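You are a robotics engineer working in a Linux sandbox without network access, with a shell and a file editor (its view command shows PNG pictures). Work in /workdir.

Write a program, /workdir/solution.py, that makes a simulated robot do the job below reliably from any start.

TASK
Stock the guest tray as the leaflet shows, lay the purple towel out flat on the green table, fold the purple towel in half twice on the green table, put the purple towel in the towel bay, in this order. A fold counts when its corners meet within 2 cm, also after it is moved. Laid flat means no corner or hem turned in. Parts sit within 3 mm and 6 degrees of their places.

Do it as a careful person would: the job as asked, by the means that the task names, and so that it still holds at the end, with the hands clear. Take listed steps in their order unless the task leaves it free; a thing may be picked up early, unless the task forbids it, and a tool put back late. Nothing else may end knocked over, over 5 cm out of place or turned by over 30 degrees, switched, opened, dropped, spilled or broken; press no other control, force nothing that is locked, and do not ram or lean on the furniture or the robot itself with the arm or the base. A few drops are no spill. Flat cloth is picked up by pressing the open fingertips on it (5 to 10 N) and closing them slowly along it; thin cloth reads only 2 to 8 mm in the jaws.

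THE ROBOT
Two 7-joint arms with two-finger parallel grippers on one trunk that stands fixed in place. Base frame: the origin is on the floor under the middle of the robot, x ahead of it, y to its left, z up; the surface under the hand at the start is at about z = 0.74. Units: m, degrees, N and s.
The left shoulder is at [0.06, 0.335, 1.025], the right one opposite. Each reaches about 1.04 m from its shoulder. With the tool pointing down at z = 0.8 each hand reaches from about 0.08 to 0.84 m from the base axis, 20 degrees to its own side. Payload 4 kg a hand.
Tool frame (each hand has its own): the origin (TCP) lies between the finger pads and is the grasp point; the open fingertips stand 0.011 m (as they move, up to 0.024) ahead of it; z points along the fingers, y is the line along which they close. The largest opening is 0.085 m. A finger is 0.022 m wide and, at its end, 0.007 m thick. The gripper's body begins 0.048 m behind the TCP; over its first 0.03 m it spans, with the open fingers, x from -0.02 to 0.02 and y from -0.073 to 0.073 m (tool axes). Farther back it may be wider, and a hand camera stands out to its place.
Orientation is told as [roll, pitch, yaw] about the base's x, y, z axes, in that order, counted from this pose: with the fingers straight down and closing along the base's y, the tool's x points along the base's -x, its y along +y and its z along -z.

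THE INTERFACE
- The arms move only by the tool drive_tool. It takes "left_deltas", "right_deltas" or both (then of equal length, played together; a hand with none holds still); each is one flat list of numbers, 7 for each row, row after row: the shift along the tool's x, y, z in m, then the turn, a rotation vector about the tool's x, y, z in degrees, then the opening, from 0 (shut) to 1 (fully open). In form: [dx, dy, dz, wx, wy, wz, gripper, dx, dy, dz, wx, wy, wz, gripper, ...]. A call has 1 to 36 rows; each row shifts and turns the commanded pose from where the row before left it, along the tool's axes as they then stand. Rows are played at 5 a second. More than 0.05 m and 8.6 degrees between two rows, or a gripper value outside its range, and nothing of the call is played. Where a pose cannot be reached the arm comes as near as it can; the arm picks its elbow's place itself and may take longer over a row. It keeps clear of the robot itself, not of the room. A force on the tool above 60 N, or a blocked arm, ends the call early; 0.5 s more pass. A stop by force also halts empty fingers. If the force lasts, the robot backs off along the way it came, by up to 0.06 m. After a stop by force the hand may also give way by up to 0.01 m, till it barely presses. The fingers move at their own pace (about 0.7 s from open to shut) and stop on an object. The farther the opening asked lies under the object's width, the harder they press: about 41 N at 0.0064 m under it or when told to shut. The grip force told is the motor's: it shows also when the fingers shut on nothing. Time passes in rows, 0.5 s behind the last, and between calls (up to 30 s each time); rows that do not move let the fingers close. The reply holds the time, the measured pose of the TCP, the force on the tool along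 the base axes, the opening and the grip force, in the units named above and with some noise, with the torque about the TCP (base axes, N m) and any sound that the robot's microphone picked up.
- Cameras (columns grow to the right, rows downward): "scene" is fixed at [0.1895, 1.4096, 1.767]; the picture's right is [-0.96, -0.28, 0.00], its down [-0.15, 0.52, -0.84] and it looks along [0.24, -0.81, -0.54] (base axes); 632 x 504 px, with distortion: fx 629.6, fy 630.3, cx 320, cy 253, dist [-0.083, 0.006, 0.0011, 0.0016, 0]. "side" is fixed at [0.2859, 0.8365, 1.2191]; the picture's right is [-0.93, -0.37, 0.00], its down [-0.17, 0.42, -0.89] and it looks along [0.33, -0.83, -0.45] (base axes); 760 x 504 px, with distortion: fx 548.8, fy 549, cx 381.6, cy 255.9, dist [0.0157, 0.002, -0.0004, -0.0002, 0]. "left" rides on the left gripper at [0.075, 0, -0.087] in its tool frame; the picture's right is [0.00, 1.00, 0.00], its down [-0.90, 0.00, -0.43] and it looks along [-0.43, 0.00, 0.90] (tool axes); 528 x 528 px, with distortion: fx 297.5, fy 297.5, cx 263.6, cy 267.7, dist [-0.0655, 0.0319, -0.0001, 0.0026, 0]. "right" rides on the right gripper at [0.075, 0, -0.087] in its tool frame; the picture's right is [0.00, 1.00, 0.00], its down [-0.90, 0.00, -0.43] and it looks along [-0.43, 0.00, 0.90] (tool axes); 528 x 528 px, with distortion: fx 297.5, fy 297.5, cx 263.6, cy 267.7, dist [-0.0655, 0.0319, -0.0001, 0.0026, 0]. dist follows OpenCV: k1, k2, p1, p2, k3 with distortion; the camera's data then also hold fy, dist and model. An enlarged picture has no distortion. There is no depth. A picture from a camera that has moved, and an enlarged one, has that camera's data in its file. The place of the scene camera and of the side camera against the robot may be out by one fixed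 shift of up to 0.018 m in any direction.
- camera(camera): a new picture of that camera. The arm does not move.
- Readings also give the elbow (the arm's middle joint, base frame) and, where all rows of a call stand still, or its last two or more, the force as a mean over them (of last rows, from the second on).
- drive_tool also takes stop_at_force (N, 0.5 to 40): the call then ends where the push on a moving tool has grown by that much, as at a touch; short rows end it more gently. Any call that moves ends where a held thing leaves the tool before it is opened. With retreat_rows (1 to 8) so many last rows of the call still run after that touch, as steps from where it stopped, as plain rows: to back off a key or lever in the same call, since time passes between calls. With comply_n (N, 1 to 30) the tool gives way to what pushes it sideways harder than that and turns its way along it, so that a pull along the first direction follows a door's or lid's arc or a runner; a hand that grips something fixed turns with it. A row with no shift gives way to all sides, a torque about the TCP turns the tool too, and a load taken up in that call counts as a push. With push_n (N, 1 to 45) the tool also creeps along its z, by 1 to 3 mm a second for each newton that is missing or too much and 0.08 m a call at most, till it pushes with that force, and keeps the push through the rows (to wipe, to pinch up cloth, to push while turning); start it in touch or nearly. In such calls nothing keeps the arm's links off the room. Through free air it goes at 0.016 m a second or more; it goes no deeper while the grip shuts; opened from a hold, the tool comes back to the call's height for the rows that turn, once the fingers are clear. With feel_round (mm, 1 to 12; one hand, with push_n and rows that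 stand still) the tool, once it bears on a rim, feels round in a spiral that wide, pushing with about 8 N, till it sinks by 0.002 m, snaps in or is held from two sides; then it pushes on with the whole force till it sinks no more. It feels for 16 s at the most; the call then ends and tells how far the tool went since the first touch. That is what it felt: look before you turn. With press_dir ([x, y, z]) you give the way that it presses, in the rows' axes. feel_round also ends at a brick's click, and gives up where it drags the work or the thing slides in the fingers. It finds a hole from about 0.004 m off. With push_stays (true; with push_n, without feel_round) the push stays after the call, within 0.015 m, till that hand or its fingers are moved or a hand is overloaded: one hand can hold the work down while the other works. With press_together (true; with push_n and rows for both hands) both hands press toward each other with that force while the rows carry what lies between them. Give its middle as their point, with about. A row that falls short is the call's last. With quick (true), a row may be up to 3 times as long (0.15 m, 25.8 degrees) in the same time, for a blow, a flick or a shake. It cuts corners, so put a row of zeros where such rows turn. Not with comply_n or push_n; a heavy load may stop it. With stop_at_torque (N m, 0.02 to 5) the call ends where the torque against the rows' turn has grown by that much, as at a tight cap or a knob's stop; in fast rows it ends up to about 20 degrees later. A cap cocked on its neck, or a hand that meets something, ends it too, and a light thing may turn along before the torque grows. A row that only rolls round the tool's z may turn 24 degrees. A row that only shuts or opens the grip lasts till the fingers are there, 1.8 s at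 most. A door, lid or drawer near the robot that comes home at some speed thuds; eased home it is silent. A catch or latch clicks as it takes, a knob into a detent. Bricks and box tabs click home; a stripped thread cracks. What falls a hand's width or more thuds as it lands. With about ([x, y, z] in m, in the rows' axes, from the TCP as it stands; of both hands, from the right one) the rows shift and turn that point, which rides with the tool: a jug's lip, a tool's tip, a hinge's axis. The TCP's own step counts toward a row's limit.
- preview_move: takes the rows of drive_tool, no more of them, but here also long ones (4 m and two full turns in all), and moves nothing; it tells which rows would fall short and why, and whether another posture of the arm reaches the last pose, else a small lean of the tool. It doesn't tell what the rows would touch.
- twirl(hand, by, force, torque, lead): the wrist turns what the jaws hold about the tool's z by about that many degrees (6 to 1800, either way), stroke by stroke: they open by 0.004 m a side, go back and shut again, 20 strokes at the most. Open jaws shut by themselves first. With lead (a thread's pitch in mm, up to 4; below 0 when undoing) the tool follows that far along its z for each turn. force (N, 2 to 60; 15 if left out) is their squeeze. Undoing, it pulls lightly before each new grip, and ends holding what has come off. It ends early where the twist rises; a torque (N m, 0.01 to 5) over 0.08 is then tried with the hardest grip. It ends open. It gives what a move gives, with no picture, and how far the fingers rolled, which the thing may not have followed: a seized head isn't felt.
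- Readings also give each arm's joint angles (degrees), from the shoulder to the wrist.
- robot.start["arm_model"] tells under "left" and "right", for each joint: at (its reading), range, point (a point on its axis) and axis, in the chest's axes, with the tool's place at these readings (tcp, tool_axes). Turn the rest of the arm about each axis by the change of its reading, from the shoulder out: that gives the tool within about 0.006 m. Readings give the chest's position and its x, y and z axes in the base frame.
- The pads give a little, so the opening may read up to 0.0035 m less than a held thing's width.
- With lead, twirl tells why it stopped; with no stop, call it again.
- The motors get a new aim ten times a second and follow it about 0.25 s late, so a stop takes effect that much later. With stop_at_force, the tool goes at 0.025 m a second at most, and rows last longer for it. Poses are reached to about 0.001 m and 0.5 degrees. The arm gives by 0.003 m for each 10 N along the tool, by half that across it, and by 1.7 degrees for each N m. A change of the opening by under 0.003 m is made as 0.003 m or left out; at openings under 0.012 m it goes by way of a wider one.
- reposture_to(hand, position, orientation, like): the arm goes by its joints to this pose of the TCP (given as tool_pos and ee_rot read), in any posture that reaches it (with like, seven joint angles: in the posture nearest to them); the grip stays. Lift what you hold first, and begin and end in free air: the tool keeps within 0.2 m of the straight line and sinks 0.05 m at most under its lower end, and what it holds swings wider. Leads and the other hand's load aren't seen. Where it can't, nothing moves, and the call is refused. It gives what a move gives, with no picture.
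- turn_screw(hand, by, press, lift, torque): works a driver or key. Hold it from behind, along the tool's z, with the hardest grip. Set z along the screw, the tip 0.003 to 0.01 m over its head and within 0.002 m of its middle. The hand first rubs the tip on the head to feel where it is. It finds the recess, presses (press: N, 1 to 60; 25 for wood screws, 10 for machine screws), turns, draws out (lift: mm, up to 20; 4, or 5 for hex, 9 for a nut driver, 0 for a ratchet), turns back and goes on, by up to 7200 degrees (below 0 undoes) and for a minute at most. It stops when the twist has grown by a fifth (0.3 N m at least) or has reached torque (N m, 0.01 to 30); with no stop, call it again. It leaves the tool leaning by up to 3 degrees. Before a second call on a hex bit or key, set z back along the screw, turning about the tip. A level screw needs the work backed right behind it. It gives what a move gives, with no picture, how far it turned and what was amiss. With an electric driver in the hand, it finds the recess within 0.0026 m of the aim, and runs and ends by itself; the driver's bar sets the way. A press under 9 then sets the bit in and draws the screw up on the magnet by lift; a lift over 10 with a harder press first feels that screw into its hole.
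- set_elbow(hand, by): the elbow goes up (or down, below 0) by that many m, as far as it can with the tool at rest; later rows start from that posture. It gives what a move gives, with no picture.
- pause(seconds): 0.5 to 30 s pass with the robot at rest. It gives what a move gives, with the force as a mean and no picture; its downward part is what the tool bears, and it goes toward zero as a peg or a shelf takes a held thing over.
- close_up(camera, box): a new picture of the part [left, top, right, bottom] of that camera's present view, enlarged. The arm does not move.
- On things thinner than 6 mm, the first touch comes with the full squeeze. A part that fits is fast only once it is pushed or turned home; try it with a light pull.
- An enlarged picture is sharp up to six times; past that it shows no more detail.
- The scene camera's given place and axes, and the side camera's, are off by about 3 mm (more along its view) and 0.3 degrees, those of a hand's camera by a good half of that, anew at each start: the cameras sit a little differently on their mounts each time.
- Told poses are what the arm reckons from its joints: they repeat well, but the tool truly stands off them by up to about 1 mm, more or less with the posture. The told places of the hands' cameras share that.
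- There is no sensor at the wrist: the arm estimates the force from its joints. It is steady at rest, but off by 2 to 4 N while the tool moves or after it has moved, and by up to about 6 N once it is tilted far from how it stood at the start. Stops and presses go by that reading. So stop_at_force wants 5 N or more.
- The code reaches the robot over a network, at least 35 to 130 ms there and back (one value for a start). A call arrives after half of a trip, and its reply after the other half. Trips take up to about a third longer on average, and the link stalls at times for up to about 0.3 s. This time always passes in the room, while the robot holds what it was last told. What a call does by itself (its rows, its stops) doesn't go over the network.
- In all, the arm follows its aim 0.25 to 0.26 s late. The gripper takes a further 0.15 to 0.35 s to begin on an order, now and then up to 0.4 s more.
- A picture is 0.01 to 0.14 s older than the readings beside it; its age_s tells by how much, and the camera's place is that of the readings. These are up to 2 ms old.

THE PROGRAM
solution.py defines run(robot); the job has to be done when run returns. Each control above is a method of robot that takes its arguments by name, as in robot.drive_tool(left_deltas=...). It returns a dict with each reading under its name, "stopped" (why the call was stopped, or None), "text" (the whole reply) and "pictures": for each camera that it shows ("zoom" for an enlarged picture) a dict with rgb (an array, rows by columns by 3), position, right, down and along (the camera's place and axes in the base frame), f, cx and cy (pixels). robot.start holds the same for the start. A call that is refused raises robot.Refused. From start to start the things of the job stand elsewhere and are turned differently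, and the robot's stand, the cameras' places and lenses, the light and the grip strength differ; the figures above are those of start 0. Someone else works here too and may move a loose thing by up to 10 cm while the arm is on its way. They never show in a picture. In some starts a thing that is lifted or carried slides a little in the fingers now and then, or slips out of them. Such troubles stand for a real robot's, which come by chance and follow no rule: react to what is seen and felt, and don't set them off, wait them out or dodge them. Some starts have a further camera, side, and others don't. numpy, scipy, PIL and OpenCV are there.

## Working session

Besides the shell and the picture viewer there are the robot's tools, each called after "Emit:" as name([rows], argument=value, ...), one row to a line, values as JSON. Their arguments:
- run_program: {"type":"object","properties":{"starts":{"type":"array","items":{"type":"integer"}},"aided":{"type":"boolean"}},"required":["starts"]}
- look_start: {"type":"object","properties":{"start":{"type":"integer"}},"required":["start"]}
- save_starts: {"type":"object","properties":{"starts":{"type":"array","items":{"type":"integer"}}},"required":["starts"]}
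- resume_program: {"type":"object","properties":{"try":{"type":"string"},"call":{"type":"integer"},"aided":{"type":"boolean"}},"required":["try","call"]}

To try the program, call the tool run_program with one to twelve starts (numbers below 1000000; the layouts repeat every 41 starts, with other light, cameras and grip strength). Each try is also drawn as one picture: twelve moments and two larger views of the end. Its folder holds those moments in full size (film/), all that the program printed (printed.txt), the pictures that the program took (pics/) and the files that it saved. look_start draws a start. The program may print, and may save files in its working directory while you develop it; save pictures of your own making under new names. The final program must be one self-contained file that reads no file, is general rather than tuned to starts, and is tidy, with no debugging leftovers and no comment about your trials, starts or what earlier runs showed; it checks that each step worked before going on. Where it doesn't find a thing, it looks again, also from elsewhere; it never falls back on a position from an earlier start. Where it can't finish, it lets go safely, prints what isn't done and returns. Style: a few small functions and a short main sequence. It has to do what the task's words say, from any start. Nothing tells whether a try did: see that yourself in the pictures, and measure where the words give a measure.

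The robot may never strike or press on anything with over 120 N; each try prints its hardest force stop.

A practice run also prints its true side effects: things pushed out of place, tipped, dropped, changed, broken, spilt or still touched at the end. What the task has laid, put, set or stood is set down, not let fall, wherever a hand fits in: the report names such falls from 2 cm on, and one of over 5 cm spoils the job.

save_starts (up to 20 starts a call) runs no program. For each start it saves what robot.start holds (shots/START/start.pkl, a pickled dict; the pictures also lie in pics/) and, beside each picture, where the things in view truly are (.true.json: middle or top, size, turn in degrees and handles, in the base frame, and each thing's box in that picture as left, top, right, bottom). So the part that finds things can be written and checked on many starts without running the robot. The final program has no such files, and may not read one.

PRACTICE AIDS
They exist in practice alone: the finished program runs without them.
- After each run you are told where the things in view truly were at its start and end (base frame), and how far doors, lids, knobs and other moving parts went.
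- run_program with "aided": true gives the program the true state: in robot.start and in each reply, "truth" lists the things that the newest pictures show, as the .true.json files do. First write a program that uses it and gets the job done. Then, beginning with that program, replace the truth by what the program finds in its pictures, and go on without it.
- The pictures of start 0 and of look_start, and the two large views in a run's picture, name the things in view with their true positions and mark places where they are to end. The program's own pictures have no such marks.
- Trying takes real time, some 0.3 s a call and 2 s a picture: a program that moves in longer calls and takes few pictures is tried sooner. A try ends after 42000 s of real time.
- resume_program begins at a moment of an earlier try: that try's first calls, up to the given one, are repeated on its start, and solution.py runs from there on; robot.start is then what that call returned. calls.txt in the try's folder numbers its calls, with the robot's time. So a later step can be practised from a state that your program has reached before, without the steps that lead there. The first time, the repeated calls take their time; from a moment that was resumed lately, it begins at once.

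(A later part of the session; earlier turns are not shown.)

```bash
cd /workdir && cat dev/kv.py dev/lib.py dev/sub.py dev/ts.py dev/t28.py dev/t27.py; ls runs/036_start2 | tr '\n' ' '
```

```text
# contact sheet of kept views: python3 dev/kv.py out.png scale file...
import sys; exec(open('/workdir/dev/lib.py').read())
def kept(f):
    d=pickle.load(open(f,'rb')); v=View.__new__(View)
    v.rgb=np.float32(d['rgb'])/200; v.position=d['position']; v.matrix=d['matrix']; h,w=v.rgb.shape[:2]
    v.free=np.unpackbits(d['free'])[:h*w].reshape(h,w)
    return v,[(globals()[n],T) for n,T in d['items']],d
if __name__=='__main__':
    out=sys.argv[1]; sc=float(sys.argv[2]); ims=[]
    for f in sys.argv[3:]:
        v,items,d=kept(f); im=draw(v,items,sc); cv2.putText(im,f.split('/',1)[1][:40],(4,14),0,0.45,(255,255,0),1); ims.append(im)
    n=min(len(ims),int(1700//ims[0].shape[1]))
    while len(ims)%n: ims.append(ims[0]*0)
    cv2.imwrite(out,np.vstack([np.hstack(ims[i:i+n]) for i in range(0,len(ims),n)])[...,::-1])
import sys,glob,types
sys.path.insert(0,'/workdir/dev')
from common import load,truth,sheet,label
import pickle, time
exec(''.join(open(f).read() for f in sorted(glob.glob('/workdir/src/*.py'))))
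np.set_printoptions(precision=4,suppress=True,linewidth=200)
def draw(view,items,scale=2,crop=None,im=None):
    im=cv2.resize(np.uint8(np.clip(view.rgb,0,1)*255),None,fx=scale,fy=scale,interpolation=cv2.INTER_CUBIC)
    for shape,frame in items:
        p,n,r=outline(shape,frame,view)
        for (u,v),s in zip(view.project(p),view.sees(p)):
            if abs(u)<2000 and abs(v)<2000: cv2.circle(im,(int(round((u+.5)*scale-.5)),int(round((v+.5)*scale-.5))),1 if scale>2 else 0,(255,0,0) if s else (0,0,255),-1)
    if crop is not None:
        c,h=crop; u,v=(view.project(c)*scale).astype(int); h=int(h*scale)
        im=cv2.copyMakeBorder(im,h,h,h,h,cv2.BORDER_CONSTANT); u=np.clip(u,0,im.shape[1]-2*h); v=np.clip(v,0,im.shape[0]-2*h); im=im[v:v+2*h,u:u+2*h]
    return im
def balance(v,g=None):
    g=np.float32((0.6,0.75,0.66)/v.table_colour()) if g is None else g
    v.rgb=v.rgb*g; return g
def show(T): 
    return '%s yaw %.2f tilt %.2f'%(np.round(T[:3,3]*1000,2),heading(T[:3,0]),angle_between(T[:3,2],Z))
def toolof(d,h): return pose(d[h+'_tool_pos'],Rotation.from_euler('xyz',d[h+'_ee_rot'],degrees=True).as_matrix()@DOWN)
def survey_views(s,run='013'):
    P=pickle.load(open(f'runs/{run}_start{s}/survey.pkl','rb')); d=load(s); V={}
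    for h in('left','right'):
        shots=[(d['pictures'][h],toolof(d,h),JAWS)]+[(p,p['tool'],p['width']) for p in P if p['hand']==h]
        m=camera_mount(shots); g=(0.6,0.75,0.66)/np.median([View(*x,m).table_colour() for x in shots],0)
        V[h]=[View(*x,m,g) for x in shots]; V[h+'m']=m
    return V
NAMES={'green rinsing cup':CUP,'green cup lid':LID,'toothbrush box':BOX,'white soap dish':DISH,'yellow soap bar':SOAP,'shampoo bottle':BLUE_BOTTLE,'body wash bottle':PINK_BOTTLE,'guest tray':TRAY,'leaflet':LEAFLET}
class FakeRobot:
    class Refused(Exception): pass
def loadscene(f):
    d=pickle.load(open(f,'rb')); r=FakeRobot(); r.start=d['latest']; sc=Scene(Arms(r))
    for t,(n,F,lost,seated) in zip([sc.tray,sc.board,sc.leaflet,*sc.parts],d['things']):
        t.frame,t.lost=F,lost
        if seated is not None: t.seated=seated
    sc.holders=[Thing('holder',HOLDER,F) for F in d['holders']]
    N=GRID.shape[0]*GRID.shape[1]; sc.table,sc.bare,sc.towel=[np.unpackbits(m)[:N].reshape(GRID.shape[:2])>0 for m in d['maps']]
    sc.mounts={h:d['mounts'][h.name] for h in sc.arms.hands}; sc.balances={h:d['balances'][h.name] for h in sc.arms.hands}
    return sc
import json
def run_view(d,sc,f):
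    """View from a run's saved picture; f = basename like 041_left"""
    h=f.split('_')[1]; hand=getattr(sc.arms,h); s=int(d.rstrip('/').split('start')[-1])
    def cam(p): return pose(p['position'],np.array([p['right'],p['down'],p['along']]).T)
    p=json.load(open(f'{d}/pics/{f}.json')); p['rgb']=cv2.imread(f'{d}/pics/{f}.png')[...,::-1].copy()
    p0=json.load(open(f'{d}/pics/000_{h}.json'))
    s0=load(s); rel=inverse(cam(s0['pictures'][h]))@toolof(s0,h)
    return View(p,cam(p)@rel,JAWS,sc.mounts[hand],sc.balances[hand])
def sub(p,a,b):
    p='/workdir/src/'+p; s=open(p).read(); assert s.count(a)==1,(p,a,s.count(a)); open(p,'w').write(s.replace(a,b))
def func(p,name,new):
    """replace a top-level def (or method when name is indented)"""
    import re
    p='/workdir/src/'+p; s=open(p).read(); ind=len(name)-len(name.lstrip())
    m=re.search(r'^%sdef %s\(.*\n(?:(?:%s.*|\s*)\n)*'%(' '*ind,name.strip(),' '*(ind+1)),s+'\n',re.M); assert m,(p,name)
    body=m.group(0); tail=body[len(body.rstrip('\n')):]
    open(p,'w').write((s[:m.start()]+(new.strip('\n')+tail if new.strip() else '')+s[m.end():]).rstrip('\n')+'\n')
# sheet of towel dev pictures: python3 dev/ts.py cols files...
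import sys; sys.path.insert(0,'/workdir/dev')
from common import *
ims=[]
for f in sys.argv[2:]:
    im=cv2.imread(f)[...,::-1]; s=min(1,416/im.shape[1],330/im.shape[0]); im=np.ascontiguousarray(cv2.resize(im,None,fx=s,fy=s,interpolation=cv2.INTER_AREA))
    cv2.putText(im,f.split('start')[1][:-4],(3,14),0,0.5,(255,0,0),2); ims.append(im)
sheet(ims,int(sys.argv[1]),'/workdir/view/a.png')
import sys; sys.path.insert(0,'dev')
from lib import *
from kv import kept
ims=[]
for f in sys.argv[1:]:
    v,d=kept(f)[:2] if isinstance(kept(f),tuple) else (kept(f),None)
    d=pickle.load(open(f,'rb'))
    im=draw(v,[(globals()[n],F) for n,F in d['items']],scale=1)
    cv2.putText(im,f.split('start')[1][:22],(4,16),0,0.5,(255,255,0),1)
    ims.append(im)
while len(ims)%3: ims.append(ims[0]*0)
cv2.imwrite('view/a.png',np.vstack([np.hstack(ims[i:i+3]) for i in range(0,len(ims),3)])[...,::-1])
import sys; sys.path.insert(0,'dev')
from lib import *
for s in (0,13,20,10):
    sc=loadscene(f'runs/034_start{s}/s011.pkl')
    for part in sc.parts:
        t=time.time()
        if part.frame is None: print(s,part.name,'none'); continue
        part.frame=tidied(part,part.frame)
        pl=Planner(sc,part)
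        p=pl.to_relay()
        o=p and pl.to_seat(p.goal)
        print(s,part.name,show(part.frame),p and (p.hand.name,round(p.cost,2)),o and round(o.cost,2),round(time.time()-t,1))
        if o: part.frame=o.goal; part.seated=True
sc=loadscene('runs/034_start0/s011.pkl')
for part in sc.parts[:3]+sc.parts[4:7]:
  for tip in TIPPED:
    old=part.frame
    part.frame=resting(part.shape,turn(Z,40)@tip,np.array([0.55,0.2,0]),TABLE); t=time.time()
    part.frame=tidied(part,part.frame)
    pl=Planner(sc,part); p=pl.to_relay(); q=None if p else pl.to_turn_over()
    print(part.name,show(part.frame),'relay',p and (p.hand.name,round(p.cost,2)),'turn',q and (q.hand.name,round(q.cost,2)),round(time.time()-t,1))
    part.frame=old
calls.txt film film.png log.txt pics printed.txt s011.pkl s331.pkl solution.py t274_look.jpg t285_look.jpg t294_look.jpg t303_look.jpg t312_look.jpg t334_look.jpg t346_look.jpg t361_look.jpg t373_stowed.jpg v014_cup_close.pkl v019_cup_relay.pkl v025_cup_close.pkl v030_cup_seat.pkl v032_cup_seat.pkl v040_cup_check0.pkl v040_cup_check1.pkl v043_lid_close.pkl v048_lid_relay.pkl v054_lid_close.pkl v059_lid_seat.pkl v061_lid_seat.pkl v069_lid_check0.pkl v069_lid_check1.pkl v072_toothbrushbox_close.pkl v077_toothbrushbox_relay.pkl v083_toothbrushbox_close.pkl v088_toothbrushbox_seat.pkl v090_toothbrushbox_seat.pkl v098_toothbrushbox_check0.pkl v098_toothbrushbox_check1.pkl v101_toothbrushbox_close.pkl v106_toothbrushbox_relay.pkl v112_toothbrushbox_close.pkl v118_toothbrushbox_seat.pkl v120_toothbrushbox_seat.pkl v125_toothbrushbox_seat.pkl v130_toothbrushbox_seat.pkl v135_toothbrushbox_seat.pkl v140_toothbrushbox_seat.pkl v145_toothbrushbox_seat.pkl v150_toothbrushbox_seat.pkl v155_toothbrushbox_seat.pkl v163_toothbrushbox_check0.pkl v163_toothbrushbox_check1.pkl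 v166_soapdish_close.pkl v171_soapdish_relay.pkl v177_soapdish_close.pkl v182_soapdish_seat.pkl v184_soapdish_seat.pkl v192_soapdish_check0.pkl v192_soapdish_check1.pkl v196_soap_close.pkl v201_soap_relay.pkl v207_soap_close.pkl v212_soap_seat.pkl v214_soap_seat.pkl v222_soap_check0.pkl v222_soap_check1.pkl v225_shampoo_close.pkl v227_shampoo_close.pkl v229_shampoo_close.pkl v231_shampoo_close.pkl v236_shampoo_seat.pkl v238_shampoo_seat.pkl v246_shampoo_check0.pkl v246_shampoo_check1.pkl v249_bodywash_close.pkl v251_bodywash_close.pkl v253_bodywash_close.pkl v255_bodywash_close.pkl v261_bodywash_seat.pkl v263_bodywash_seat.pkl v271_bodywash_check0.pkl v271_bodywash_check1.pkl w274.pkl w285.pkl w294.pkl w303.pkl w312.pkl w334.pkl w346.pkl w361.pkl w373.pkl 
```

```bash
cd /workdir && grep -n "" runs/036_start7/log.txt | sed -n '324,460p' | grep -v "   step\|elbow\|   ->" | cut -c1-200 | head -60; python3 dev/ts.py 4 runs/036_start2/t*_look.jpg; grep "TOWEL\|true\|flat spot" runs/036_start2/log.txt | cut -c1-230 | head -60
```

```text
324:[416 736 2084] in hand shampoo 0.44 [ 0.2 -0.  -1.4] r[-0.  -0.2 -0. ] | slid 0.55 [-3.3  0.9  2.6] r[0.  7.4 0.1]
325:[416 736 2084]    exp TRUE err [ 1.6  1.7 15. ] yaw -122.0 tilt 174 z 0.79 fit [ 1.   0.8 15.6] y slid [ 0.5 -2.2 10.8] y
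326:[418 740 2092] set down 15.0 [-1.7, -1.9, -1.4]
327:[418 740 2092] Trouble: Trouble('something is in the way of the shampoo')
328:[421 749 2119] in hand shampoo 0.49 [0.  0.1 0.4] r[-0.  -0.2 -0.1] | slid 0.59 [-0.8  0.5  1.8] r[0.2 8.8 0.6]
329:[421 749 2119]    exp TRUE err [-0.9 -0.3 14.1] yaw 44.0 tilt 174 z 0.792 fit [-1.4 -0.6 14. ] y slid [ 2.   4.  12.3] y
330:[423 752 2134] set down 14.9 [-1.0, -1.7, 1.1]
331:[435 765 2172] update tray 0.92 [ 641.5 -507.5  740. ] yaw -82.9 tilt 0.1
332:[435 765 2172] update board 0.92 [566.4 257.8 737.9] yaw 89.4 tilt 0.1
333:[435 765 2173] update body wash 0.76 [610.7 197.6 747.9] yaw -7.0 tilt 0.1
334:[435 765 2173] update shampoo 0.69 [ 468.9 -106.3  746.7] yaw 0.4 tilt 0.3
335:[438 774 2192] close shampoo 0.6 [ 469.9 -100.3  748.7] yaw -0.7 tilt 6.8
336:[438 774 2192]   level 0.5 [ 471.3 -103.7  740. ] yaw 0.4 tilt 0.0 TRUE err [ 2.3  3.2 -0. ] yaw 43.0 tilt 180 z 0.783
337:[438 774 2192] label [ 469.9 -100.3  748.7] yaw 138.6 tilt 6.8 TRUE err [0.8 1.6 8.4] yaw 43.0 tilt 180 z 0.783
338:[440 779 2202] close shampoo 0.61 [ 466.9 -106.4  749.2] yaw 142.5 tilt 2.3
339:[440 779 2202]   level 0.57 [ 464.9 -105.9  740. ] yaw 141.3 tilt 0.0 TRUE err [-4.1  1.1 -0. ] yaw 43.0 tilt 180 z 0.783
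340:[440 779 2202] label [ 464.9 -105.9  740. ] yaw -88.6 tilt 0.0 TRUE err [-4.1  1.1 -0. ] yaw 43.0 tilt 180 z 0.783
343:[443 786 2216] close shampoo 0.6 [ 472.2 -107.5  745.5] yaw -85.2 tilt 2.4
344:[443 786 2216]   level 0.52 [ 473.  -108.4  740. ] yaw -85.0 tilt 0.0 TRUE err [ 4.  -1.4 -0. ] yaw 43.0 tilt 180 z 0.783
345:[443 786 2216] label [ 470.4 -107.2  745.5] yaw 61.4 tilt 0.0 TRUE err [ 1.4 -0.2  5.5] yaw 43.0 tilt 180 z 0.783
346:[445 793 2229] close shampoo 0.6 [ 467.1 -100.1  746.8] yaw 58.6 tilt 6.6
347:[445 793 2229]   level 0.52 [ 467.4 -103.1  740. ] yaw 59.0 tilt 0.0 TRUE err [-1.6  3.9 -0. ] yaw 43.0 tilt 180 z 0.783
348:[445 793 2229] label [ 467.1 -100.1  746.8] yaw -138.8 tilt 6.6 TRUE err [-1.9  1.9  6.5] yaw 43.0 tilt 180 z 0.783
349:[445 793 2230] seat shampoo 1.57 grip [ 0.   0.  72.4] yaw -90.0 tilt 180.0
350:[447 799 2243] close shampoo 0.58 [ 470.1 -108.1  749.2] yaw -139.0 tilt 1.8
351:[447 799 2243]   level 0.53 [ 472.6 -108.3  740. ] yaw -138.3 tilt 0.0 TRUE err [ 3.6 -1.3  0. ] yaw 43.0 tilt 180 z 0.783
352:[450 807 2258] grip shampoo 0.03 0.0295 16.3 [ 0.3 -0.4  0.1] r[0.3 0.3 0.2] [20.1, 39.0, -12.1, 99.6, 10.9, 42.8, 93.6]
355:[454 821 2302] in hand shampoo 0.45 [ 0.3 -1.1  0. ] r[ 0.  -0.1  0. ] | slid 0.58 [ 8.3 -0.1  3.4] r[ 0.1  9.1 -0. ]
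356:[454 821 2302]    exp TRUE err [3.7 0.7 1.2] yaw 98.0 tilt 180 z 0.823 fit [ 3.5 -0.3  1.2] y slid [ 2.2  0.5 -2.7] y
357:[454 821 2302] tray 0.92 [ 641.3 -507.4  739.9] yaw -82.8 tilt 0.1 moved [-2, 1]
358:[456 822 2308] in hand shampoo 0.45 [-0.2 -0.4 -0. ] r[-0.   0.1  0. ] | slid 0.53 [3.3 0.  3.4] r[ 0.4  5.6 -0. ]
359:[456 822 2308]    exp TRUE err [ 4.6 -0.1  1.7] yaw 98.0 tilt 180 z 0.816 fit [ 4.9 -0.5  1.7] y slid [ 5.4  0.4 -1.9] y
360:[456 822 2308] tray 0.93 [ 641.7 -507.8  740.2] yaw -82.8 tilt 0.0 moved [5, -3]
363:[459 828 2333] lowered shampoo 3.9 [-1.8 -0.4 -3.9] r[-0.2 -0.   0.3] [3.2, -0.1, 2.4] [-11.0, 63.1, 15.3, 43.2, -14.2, 75.3, -151.3]
364:[460 830 2344]   again 1.4
365:[465 834 2363] check shampoo 0.64 [-4, -5, 37] 1.0 one view [-79, -7, 204] 0.6 TRUE err [ 1.4 -0.8  3.7] yaw 98.0 tilt 180 z 0.788
366:[466 834 2365] update body wash 0.89 [611.4 197.6 748.2] yaw -5.8 tilt 0.7
367:[466 834 2365] relay body wash left 0.1 [ 468. -132.  740.] yaw 30.0 tilt 0.0 grip [ 0.   0.  72.4] yaw -135.0 tilt 180.0
368:[470 848 2395] close body wash 0.9 [610.  197.4 748.5] yaw -8.2 tilt 0.3
369:[470 848 2395]   level 0.89 [610.3 197.7 747. ] yaw -7.9 tilt 0.0 TRUE err [ 0.3 -0.3  0. ] yaw -91.0 tilt 0 z 0.79
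370:[473 853 2407] grip body wash 0.03 0.0295 17.5 [-0.7  0.3  0.1] r[0.1 0.1 0.3] [-6.3, 53.8, -38.9, 77.0, 35.1, 61.2, 103.3]
371:[474 856 2415] stopped: stopped in row 9 (left hand): the held thing left the tool; the commanded pose is now the measured one []
372:[474 856 2415] Trouble: Trouble('stopped in row 9 (left hand): the held thing left the tool; the commanded pose is now the measured one')
373:[475 857 2422] TRUTH moved body wash bottle [0.603, 0.048, 0.755] 59.0 90
374:[485 866 2451] update tray 0.93 [ 641.1 -506.7  740.4] yaw -82.9 tilt 0.1
375:[485 866 2451] update board 0.92 [565.8 258.2 737.8] yaw 89.3 tilt 0.2
376:[485 866 2453] update body wash 0.75 [567.   70.7 756.3] yaw 131.7 tilt 90.5
377:[486 866 2459] update body wash 0.89 [566.8  71.4 756.6] yaw 60.4 tilt 90.5
378:[486 866 2459] relay body wash right 5.26 [ 468. -136.  740.] yaw 120.0 tilt 0.0 grip [-16.4  -4.4  59.7] yaw -165.0 tilt 120.0
381:[489 875 2476] close body wash 0.91 [566.5  70.8 755.8] yaw 59.3 tilt 90.1
382:[489 875 2476]   level 0.91 [566.6  71.  755. ] yaw 151.0 tilt 90.0 TRUE err [0.3 0.6 0. ] yaw 59.0 tilt 90 z 0.755
383:[492 881 2511] grip body wash 0.03 0.03 18.1 [ 0.8  0.4 -0.6] r[-0.1 -0.1 -0.1] [12.6, 73.8, -22.6, 40.7, -10.9, 75.3, 135.4]
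384:[495 890 2554] in hand body wash 0.81 [0.8 0.4 0.7] r[-0.2 -0.   0.2] | slid 0.82 [ 1.6  0.5 -1. ] r[-0.2  1.1  0.3]
385:[495 890 2554]    exp TRUE err [0.3 0.3 1.4] yaw 122.0 tilt 0 z 0.801 fit [-0.   0.2  0.4] y slid [ 0.6 -0.4  0.5] y
386:[497 894 2566] set down -0.2 [0.2, 3.1, -0.1]
387:[500 899 2581] close body wash 0.9 [ 469.5 -135.7  739.8] yaw 117.2 tilt 0.2
388:[500 899 2581]   level 0.9 [ 469.3 -135.8  740. ] yaw 116.9 tilt 0.0 TRUE err [0.3 0.2 0. ] yaw 122.0 tilt 0 z 0.783
389:[500 899 2581] label [ 469.3 -135.8  740. ] yaw 120.0 tilt 0.0 TRUE err [0.3 0.2 0. ] yaw 122.0 tilt 0 z 0.783
390:[500 899 2581] seat body wash 2.37 grip [ 0.   0.  72.4] yaw -135.0 tilt 180.0
391:[502 901 2586] close body wash 0.88 [ 469.8 -135.5  739.9] yaw 120.0 tilt 0.4
[274 486 1393] TOWEL look [[682, -61], [451, 34], [391, -251], [573, -346]] [249 291 205 304] 0.0598
[274 486 1393]    true [[681, -61, 743], [449, 36, 744], [393, -250, 743], [577, -341, 758]] 0.63 0.783
[274 486 1394] flat spot 0.0359 [ 456. -112.  740.] yaw 0.0 tilt 0.0
[277 494 1447] TOWEL pinched [('left', 0.0059, [-1.4, -1.8, 6.0], array([ 0.4871, -0.0349,  0.7669]), np.float64(0.0429), [42.9, 49.0, 2.1, 86.7, 1.0, 39.7, 59.7]), ('right', 0.0046, [-0.3, 0.3, 6.4], array([ 0.4365, -0.243 ,  0.7
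[277 494 1447]    true [[681, -61, 743], [453, 7, 743], [435, -258, 744], [577, -341, 758]] 0.58 0.78
[278 499 1499] TOWEL laid 
[278 499 1499]    true [[615, 22, 743], [317, 29, 746], [347, -263, 755], [604, -287, 743]] 0.87 0.774
[279 503 1524] TOWEL let go 
[279 503 1524]    true [[615, 22, 743], [301, 41, 743], [313, -265, 743], [604, -287, 743]] 0.93 0.77
[285 507 1538] TOWEL look [[615, 21], [301, 44], [311, -266], [602, -287]] [314 309 291 309] 0.0903
[285 507 1538]    true [[615, 22, 743], [301, 41, 743], [313, -265, 743], [604, -287, 743]] 0.93 0.77
[285 507 1538] flat spot 0.0359 [ 456. -112.  740.] yaw 0.0 tilt 0.0
[288 515 1585] TOWEL pinched [('left', 0.0073, [-2.0, -0.8, 6.2], array([0.3466, 0.0242, 0.7683]), np.float64(0.0459), [53.1, 37.8, 5.2, 115.4, 1.4, 23.5, 37.4]), ('right', 0.0059, [-0.9, 0.3, 6.4], array([ 0.3539, -0.243 ,  0.768
[288 515 1585]    true [[615, 22, 743], [345, 43, 743], [356, -262, 747], [604, -287, 743]] 0.86 0.768
[290 526 1687] TOWEL laid 
[290 526 1687]    true [[620, 51, 743], [344, 42, 749], [347, -269, 756], [622, -266, 743]] 0.92 0.77
[291 530 1711] TOWEL let go 
[291 530 1711]    true [[620, 51, 743], [332, 48, 743], [303, -264, 743], [622, -266, 743]] 0.99 0.759
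[294 532 1717] TOWEL look [[622, 51], [334, 47], [302, -263], [621, -266]] [288 311 319 317] 0.0945
[294 532 1717]    true [[620, 51, 743], [332, 48, 743], [303, -264, 743], [622, -266, 743]] 0.99 0.759
[294 532 1717] flat spot 0.0359 [ 456. -112.  740.] yaw 0.0 tilt 0.0
[297 540 1766] TOWEL pinched [('left', 0.0049, [-1.7, -0.7, 5.5], array([0.3728, 0.021 , 0.7667]), np.float64(0.048), [50.1, 39.1, 4.7, 112.4, 0.9, 24.1, 48.8]), ('right', 0.0077, [-2.5, -1.4, 8.2], array([ 0.3462, -0.2483,  0.767
[297 540 1766]    true [[619, 52, 743], [374, 41, 750], [345, -267, 745], [622, -265, 743]] 0.9 0.774
[299 551 1874] TOWEL laid 
[299 551 1874]    true [[583, 84, 743], [344, 46, 761], [346, -268, 754], [625, -231, 743]] 0.88 0.784
[300 555 1900] TOWEL let go 
[300 555 1900]    true [[583, 84, 743], [309, 43, 750], [310, -270, 743], [625, -231, 743]] 0.98 0.77
[303 557 1907] TOWEL look [[584, 85], [311, 40], [309, -270], [624, -232]] [277 309 317 319] 0.0939
[303 557 1907]    true [[583, 84, 743], [309, 43, 750], [310, -270, 743], [625, -231, 743]] 0.98 0.77
[303 557 1908] flat spot 0.0359 [ 456. -112.  740.] yaw 0.0 tilt 0.0
[306 566 1951] TOWEL pinched [('left', 0.0046, [-0.8, -1.3, 7.2], array([0.3541, 0.0187, 0.7665]), np.float64(0.0467), [54.9, 38.7, 7.6, 113.9, -1.2, 24.1, 42.4]), ('right', 0.0046, [-0.8, -0.8, 6.6], array([ 0.3503, -0.2504,  0.7
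[306 566 1951]    true [[583, 84, 743], [354, 41, 754], [352, -268, 745], [624, -231, 743]] 0.87 0.778
[308 576 2047] TOWEL laid 
[308 576 2047]    true [[577, 85, 743], [346, 48, 763], [347, -267, 753], [621, -228, 743]] 0.85 0.787
[309 580 2069] TOWEL let go 
[309 580 2069]    true [[577, 85, 743], [305, 44, 747], [307, -269, 743], [621, -228, 743]] 0.97 0.771
[312 582 2076] TOWEL look [[577, 85], [304, 39], [305, -267], [620, -229]] [277 305 317 317] 0.0933
[312 582 2076]    true [[577, 85, 743], [305, 44, 747], [307, -269, 743], [621, -228, 743]] 0.97 0.771
[312 582 2076] flat spot 0.0359 [ 456. -112.  740.] yaw 0.0 tilt 0.0
[315 590 2115] TOWEL pinched [('left', 0.0059, [-1.0, -1.2, 6.7], array([0.3493, 0.0171, 0.7668]), np.float64(0.0467), [56.1, 38.5, 8.7, 114.6, -3.9, 23.5, 43.9]), ('right', 0.0046, [-0.8, -0.4, 3.8], array([ 0.3467, -0.2471,  0.7
[315 590 2115]    true [[577, 85, 743], [346, 44, 750], [348, -265, 745], [621, -228, 743]] 0.86 0.776
[317 601 2210] TOWEL laid 
[317 601 2210]    true [[577, 85, 743], [342, 51, 760], [346, -266, 755], [618, -228, 743]] 0.83 0.786
[318 605 2233] TOWEL let go 
[318 605 2233]    true [[577, 85, 743], [266, 41, 743], [305, -270, 743], [618, -228, 743]] 1.0 0.749
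[334 622 2278] TOWEL look [[578, 86], [267, 42], [303, -270], [618, -228]] [313 314 317 316] 0.097
[334 622 2278]    true [[577, 85, 743], [266, 41, 743], [305, -270, 743], [618, -228, 743]] 1.0 0.749
[338 630 2326] TOWEL pinched [('left', 0.0046, [1.8, -1.3, 7.1], array([0.538 , 0.0646, 0.7671]), np.float64(0.0447), [40.0, 53.5, 23.6, 80.1, -26.1, 56.0, 74.0]), ('right', 0.0046, [0.6, 0.7, 6.5], array([ 0.5719, -0.2175,  0.768
[338 630 2326]    true [[535, 80, 749], [266, 42, 743], [305, -271, 743], [574, -231, 751]] 0.92 0.767
[339 634 2361] TOWEL turned 
[339 634 2361]    true [[314, 34, 766], [266, 42, 743], [305, -272, 743], [351, -266, 765]] 0.51 0.783
[340 638 2384] TOWEL let go 
[340 638 2384]    true [[266, 32, 758], [268, 43, 743], [304, -272, 743], [310, -271, 761]] 0.52 0.762
[346 642 2396] TOWEL look [[421, 56], [264, 31], [305, -273], [459, -263]] [159 306 154 321] 0.0485
[346 642 2396]    true [[266, 32, 758], [268, 43, 743], [304, -272, 743], [310, -271, 761]] 0.52 0.762
[351 654 2455] TOWEL pinched [('left', 0.0063, [2.7, 0.3, 8.7], array([0.3496, 0.0042, 0.7723]), np.float64(0.0477), [65.9, 40.2, 31.7, 118.0, -58.6, 31.3, 2.6])]
[351 654 2455]    true [[278, 23, 773], [295, 40, 743], [304, -272, 743], [310, -271, 761]] 0.48 0.779
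[352 658 2503] TOWEL turned 
[352 658 2503]    true [[305, -256, 801], [311, -200, 766], [304, -274, 743], [309, -273, 760]] 0.27 0.806
[353 662 2529] TOWEL let go 
```

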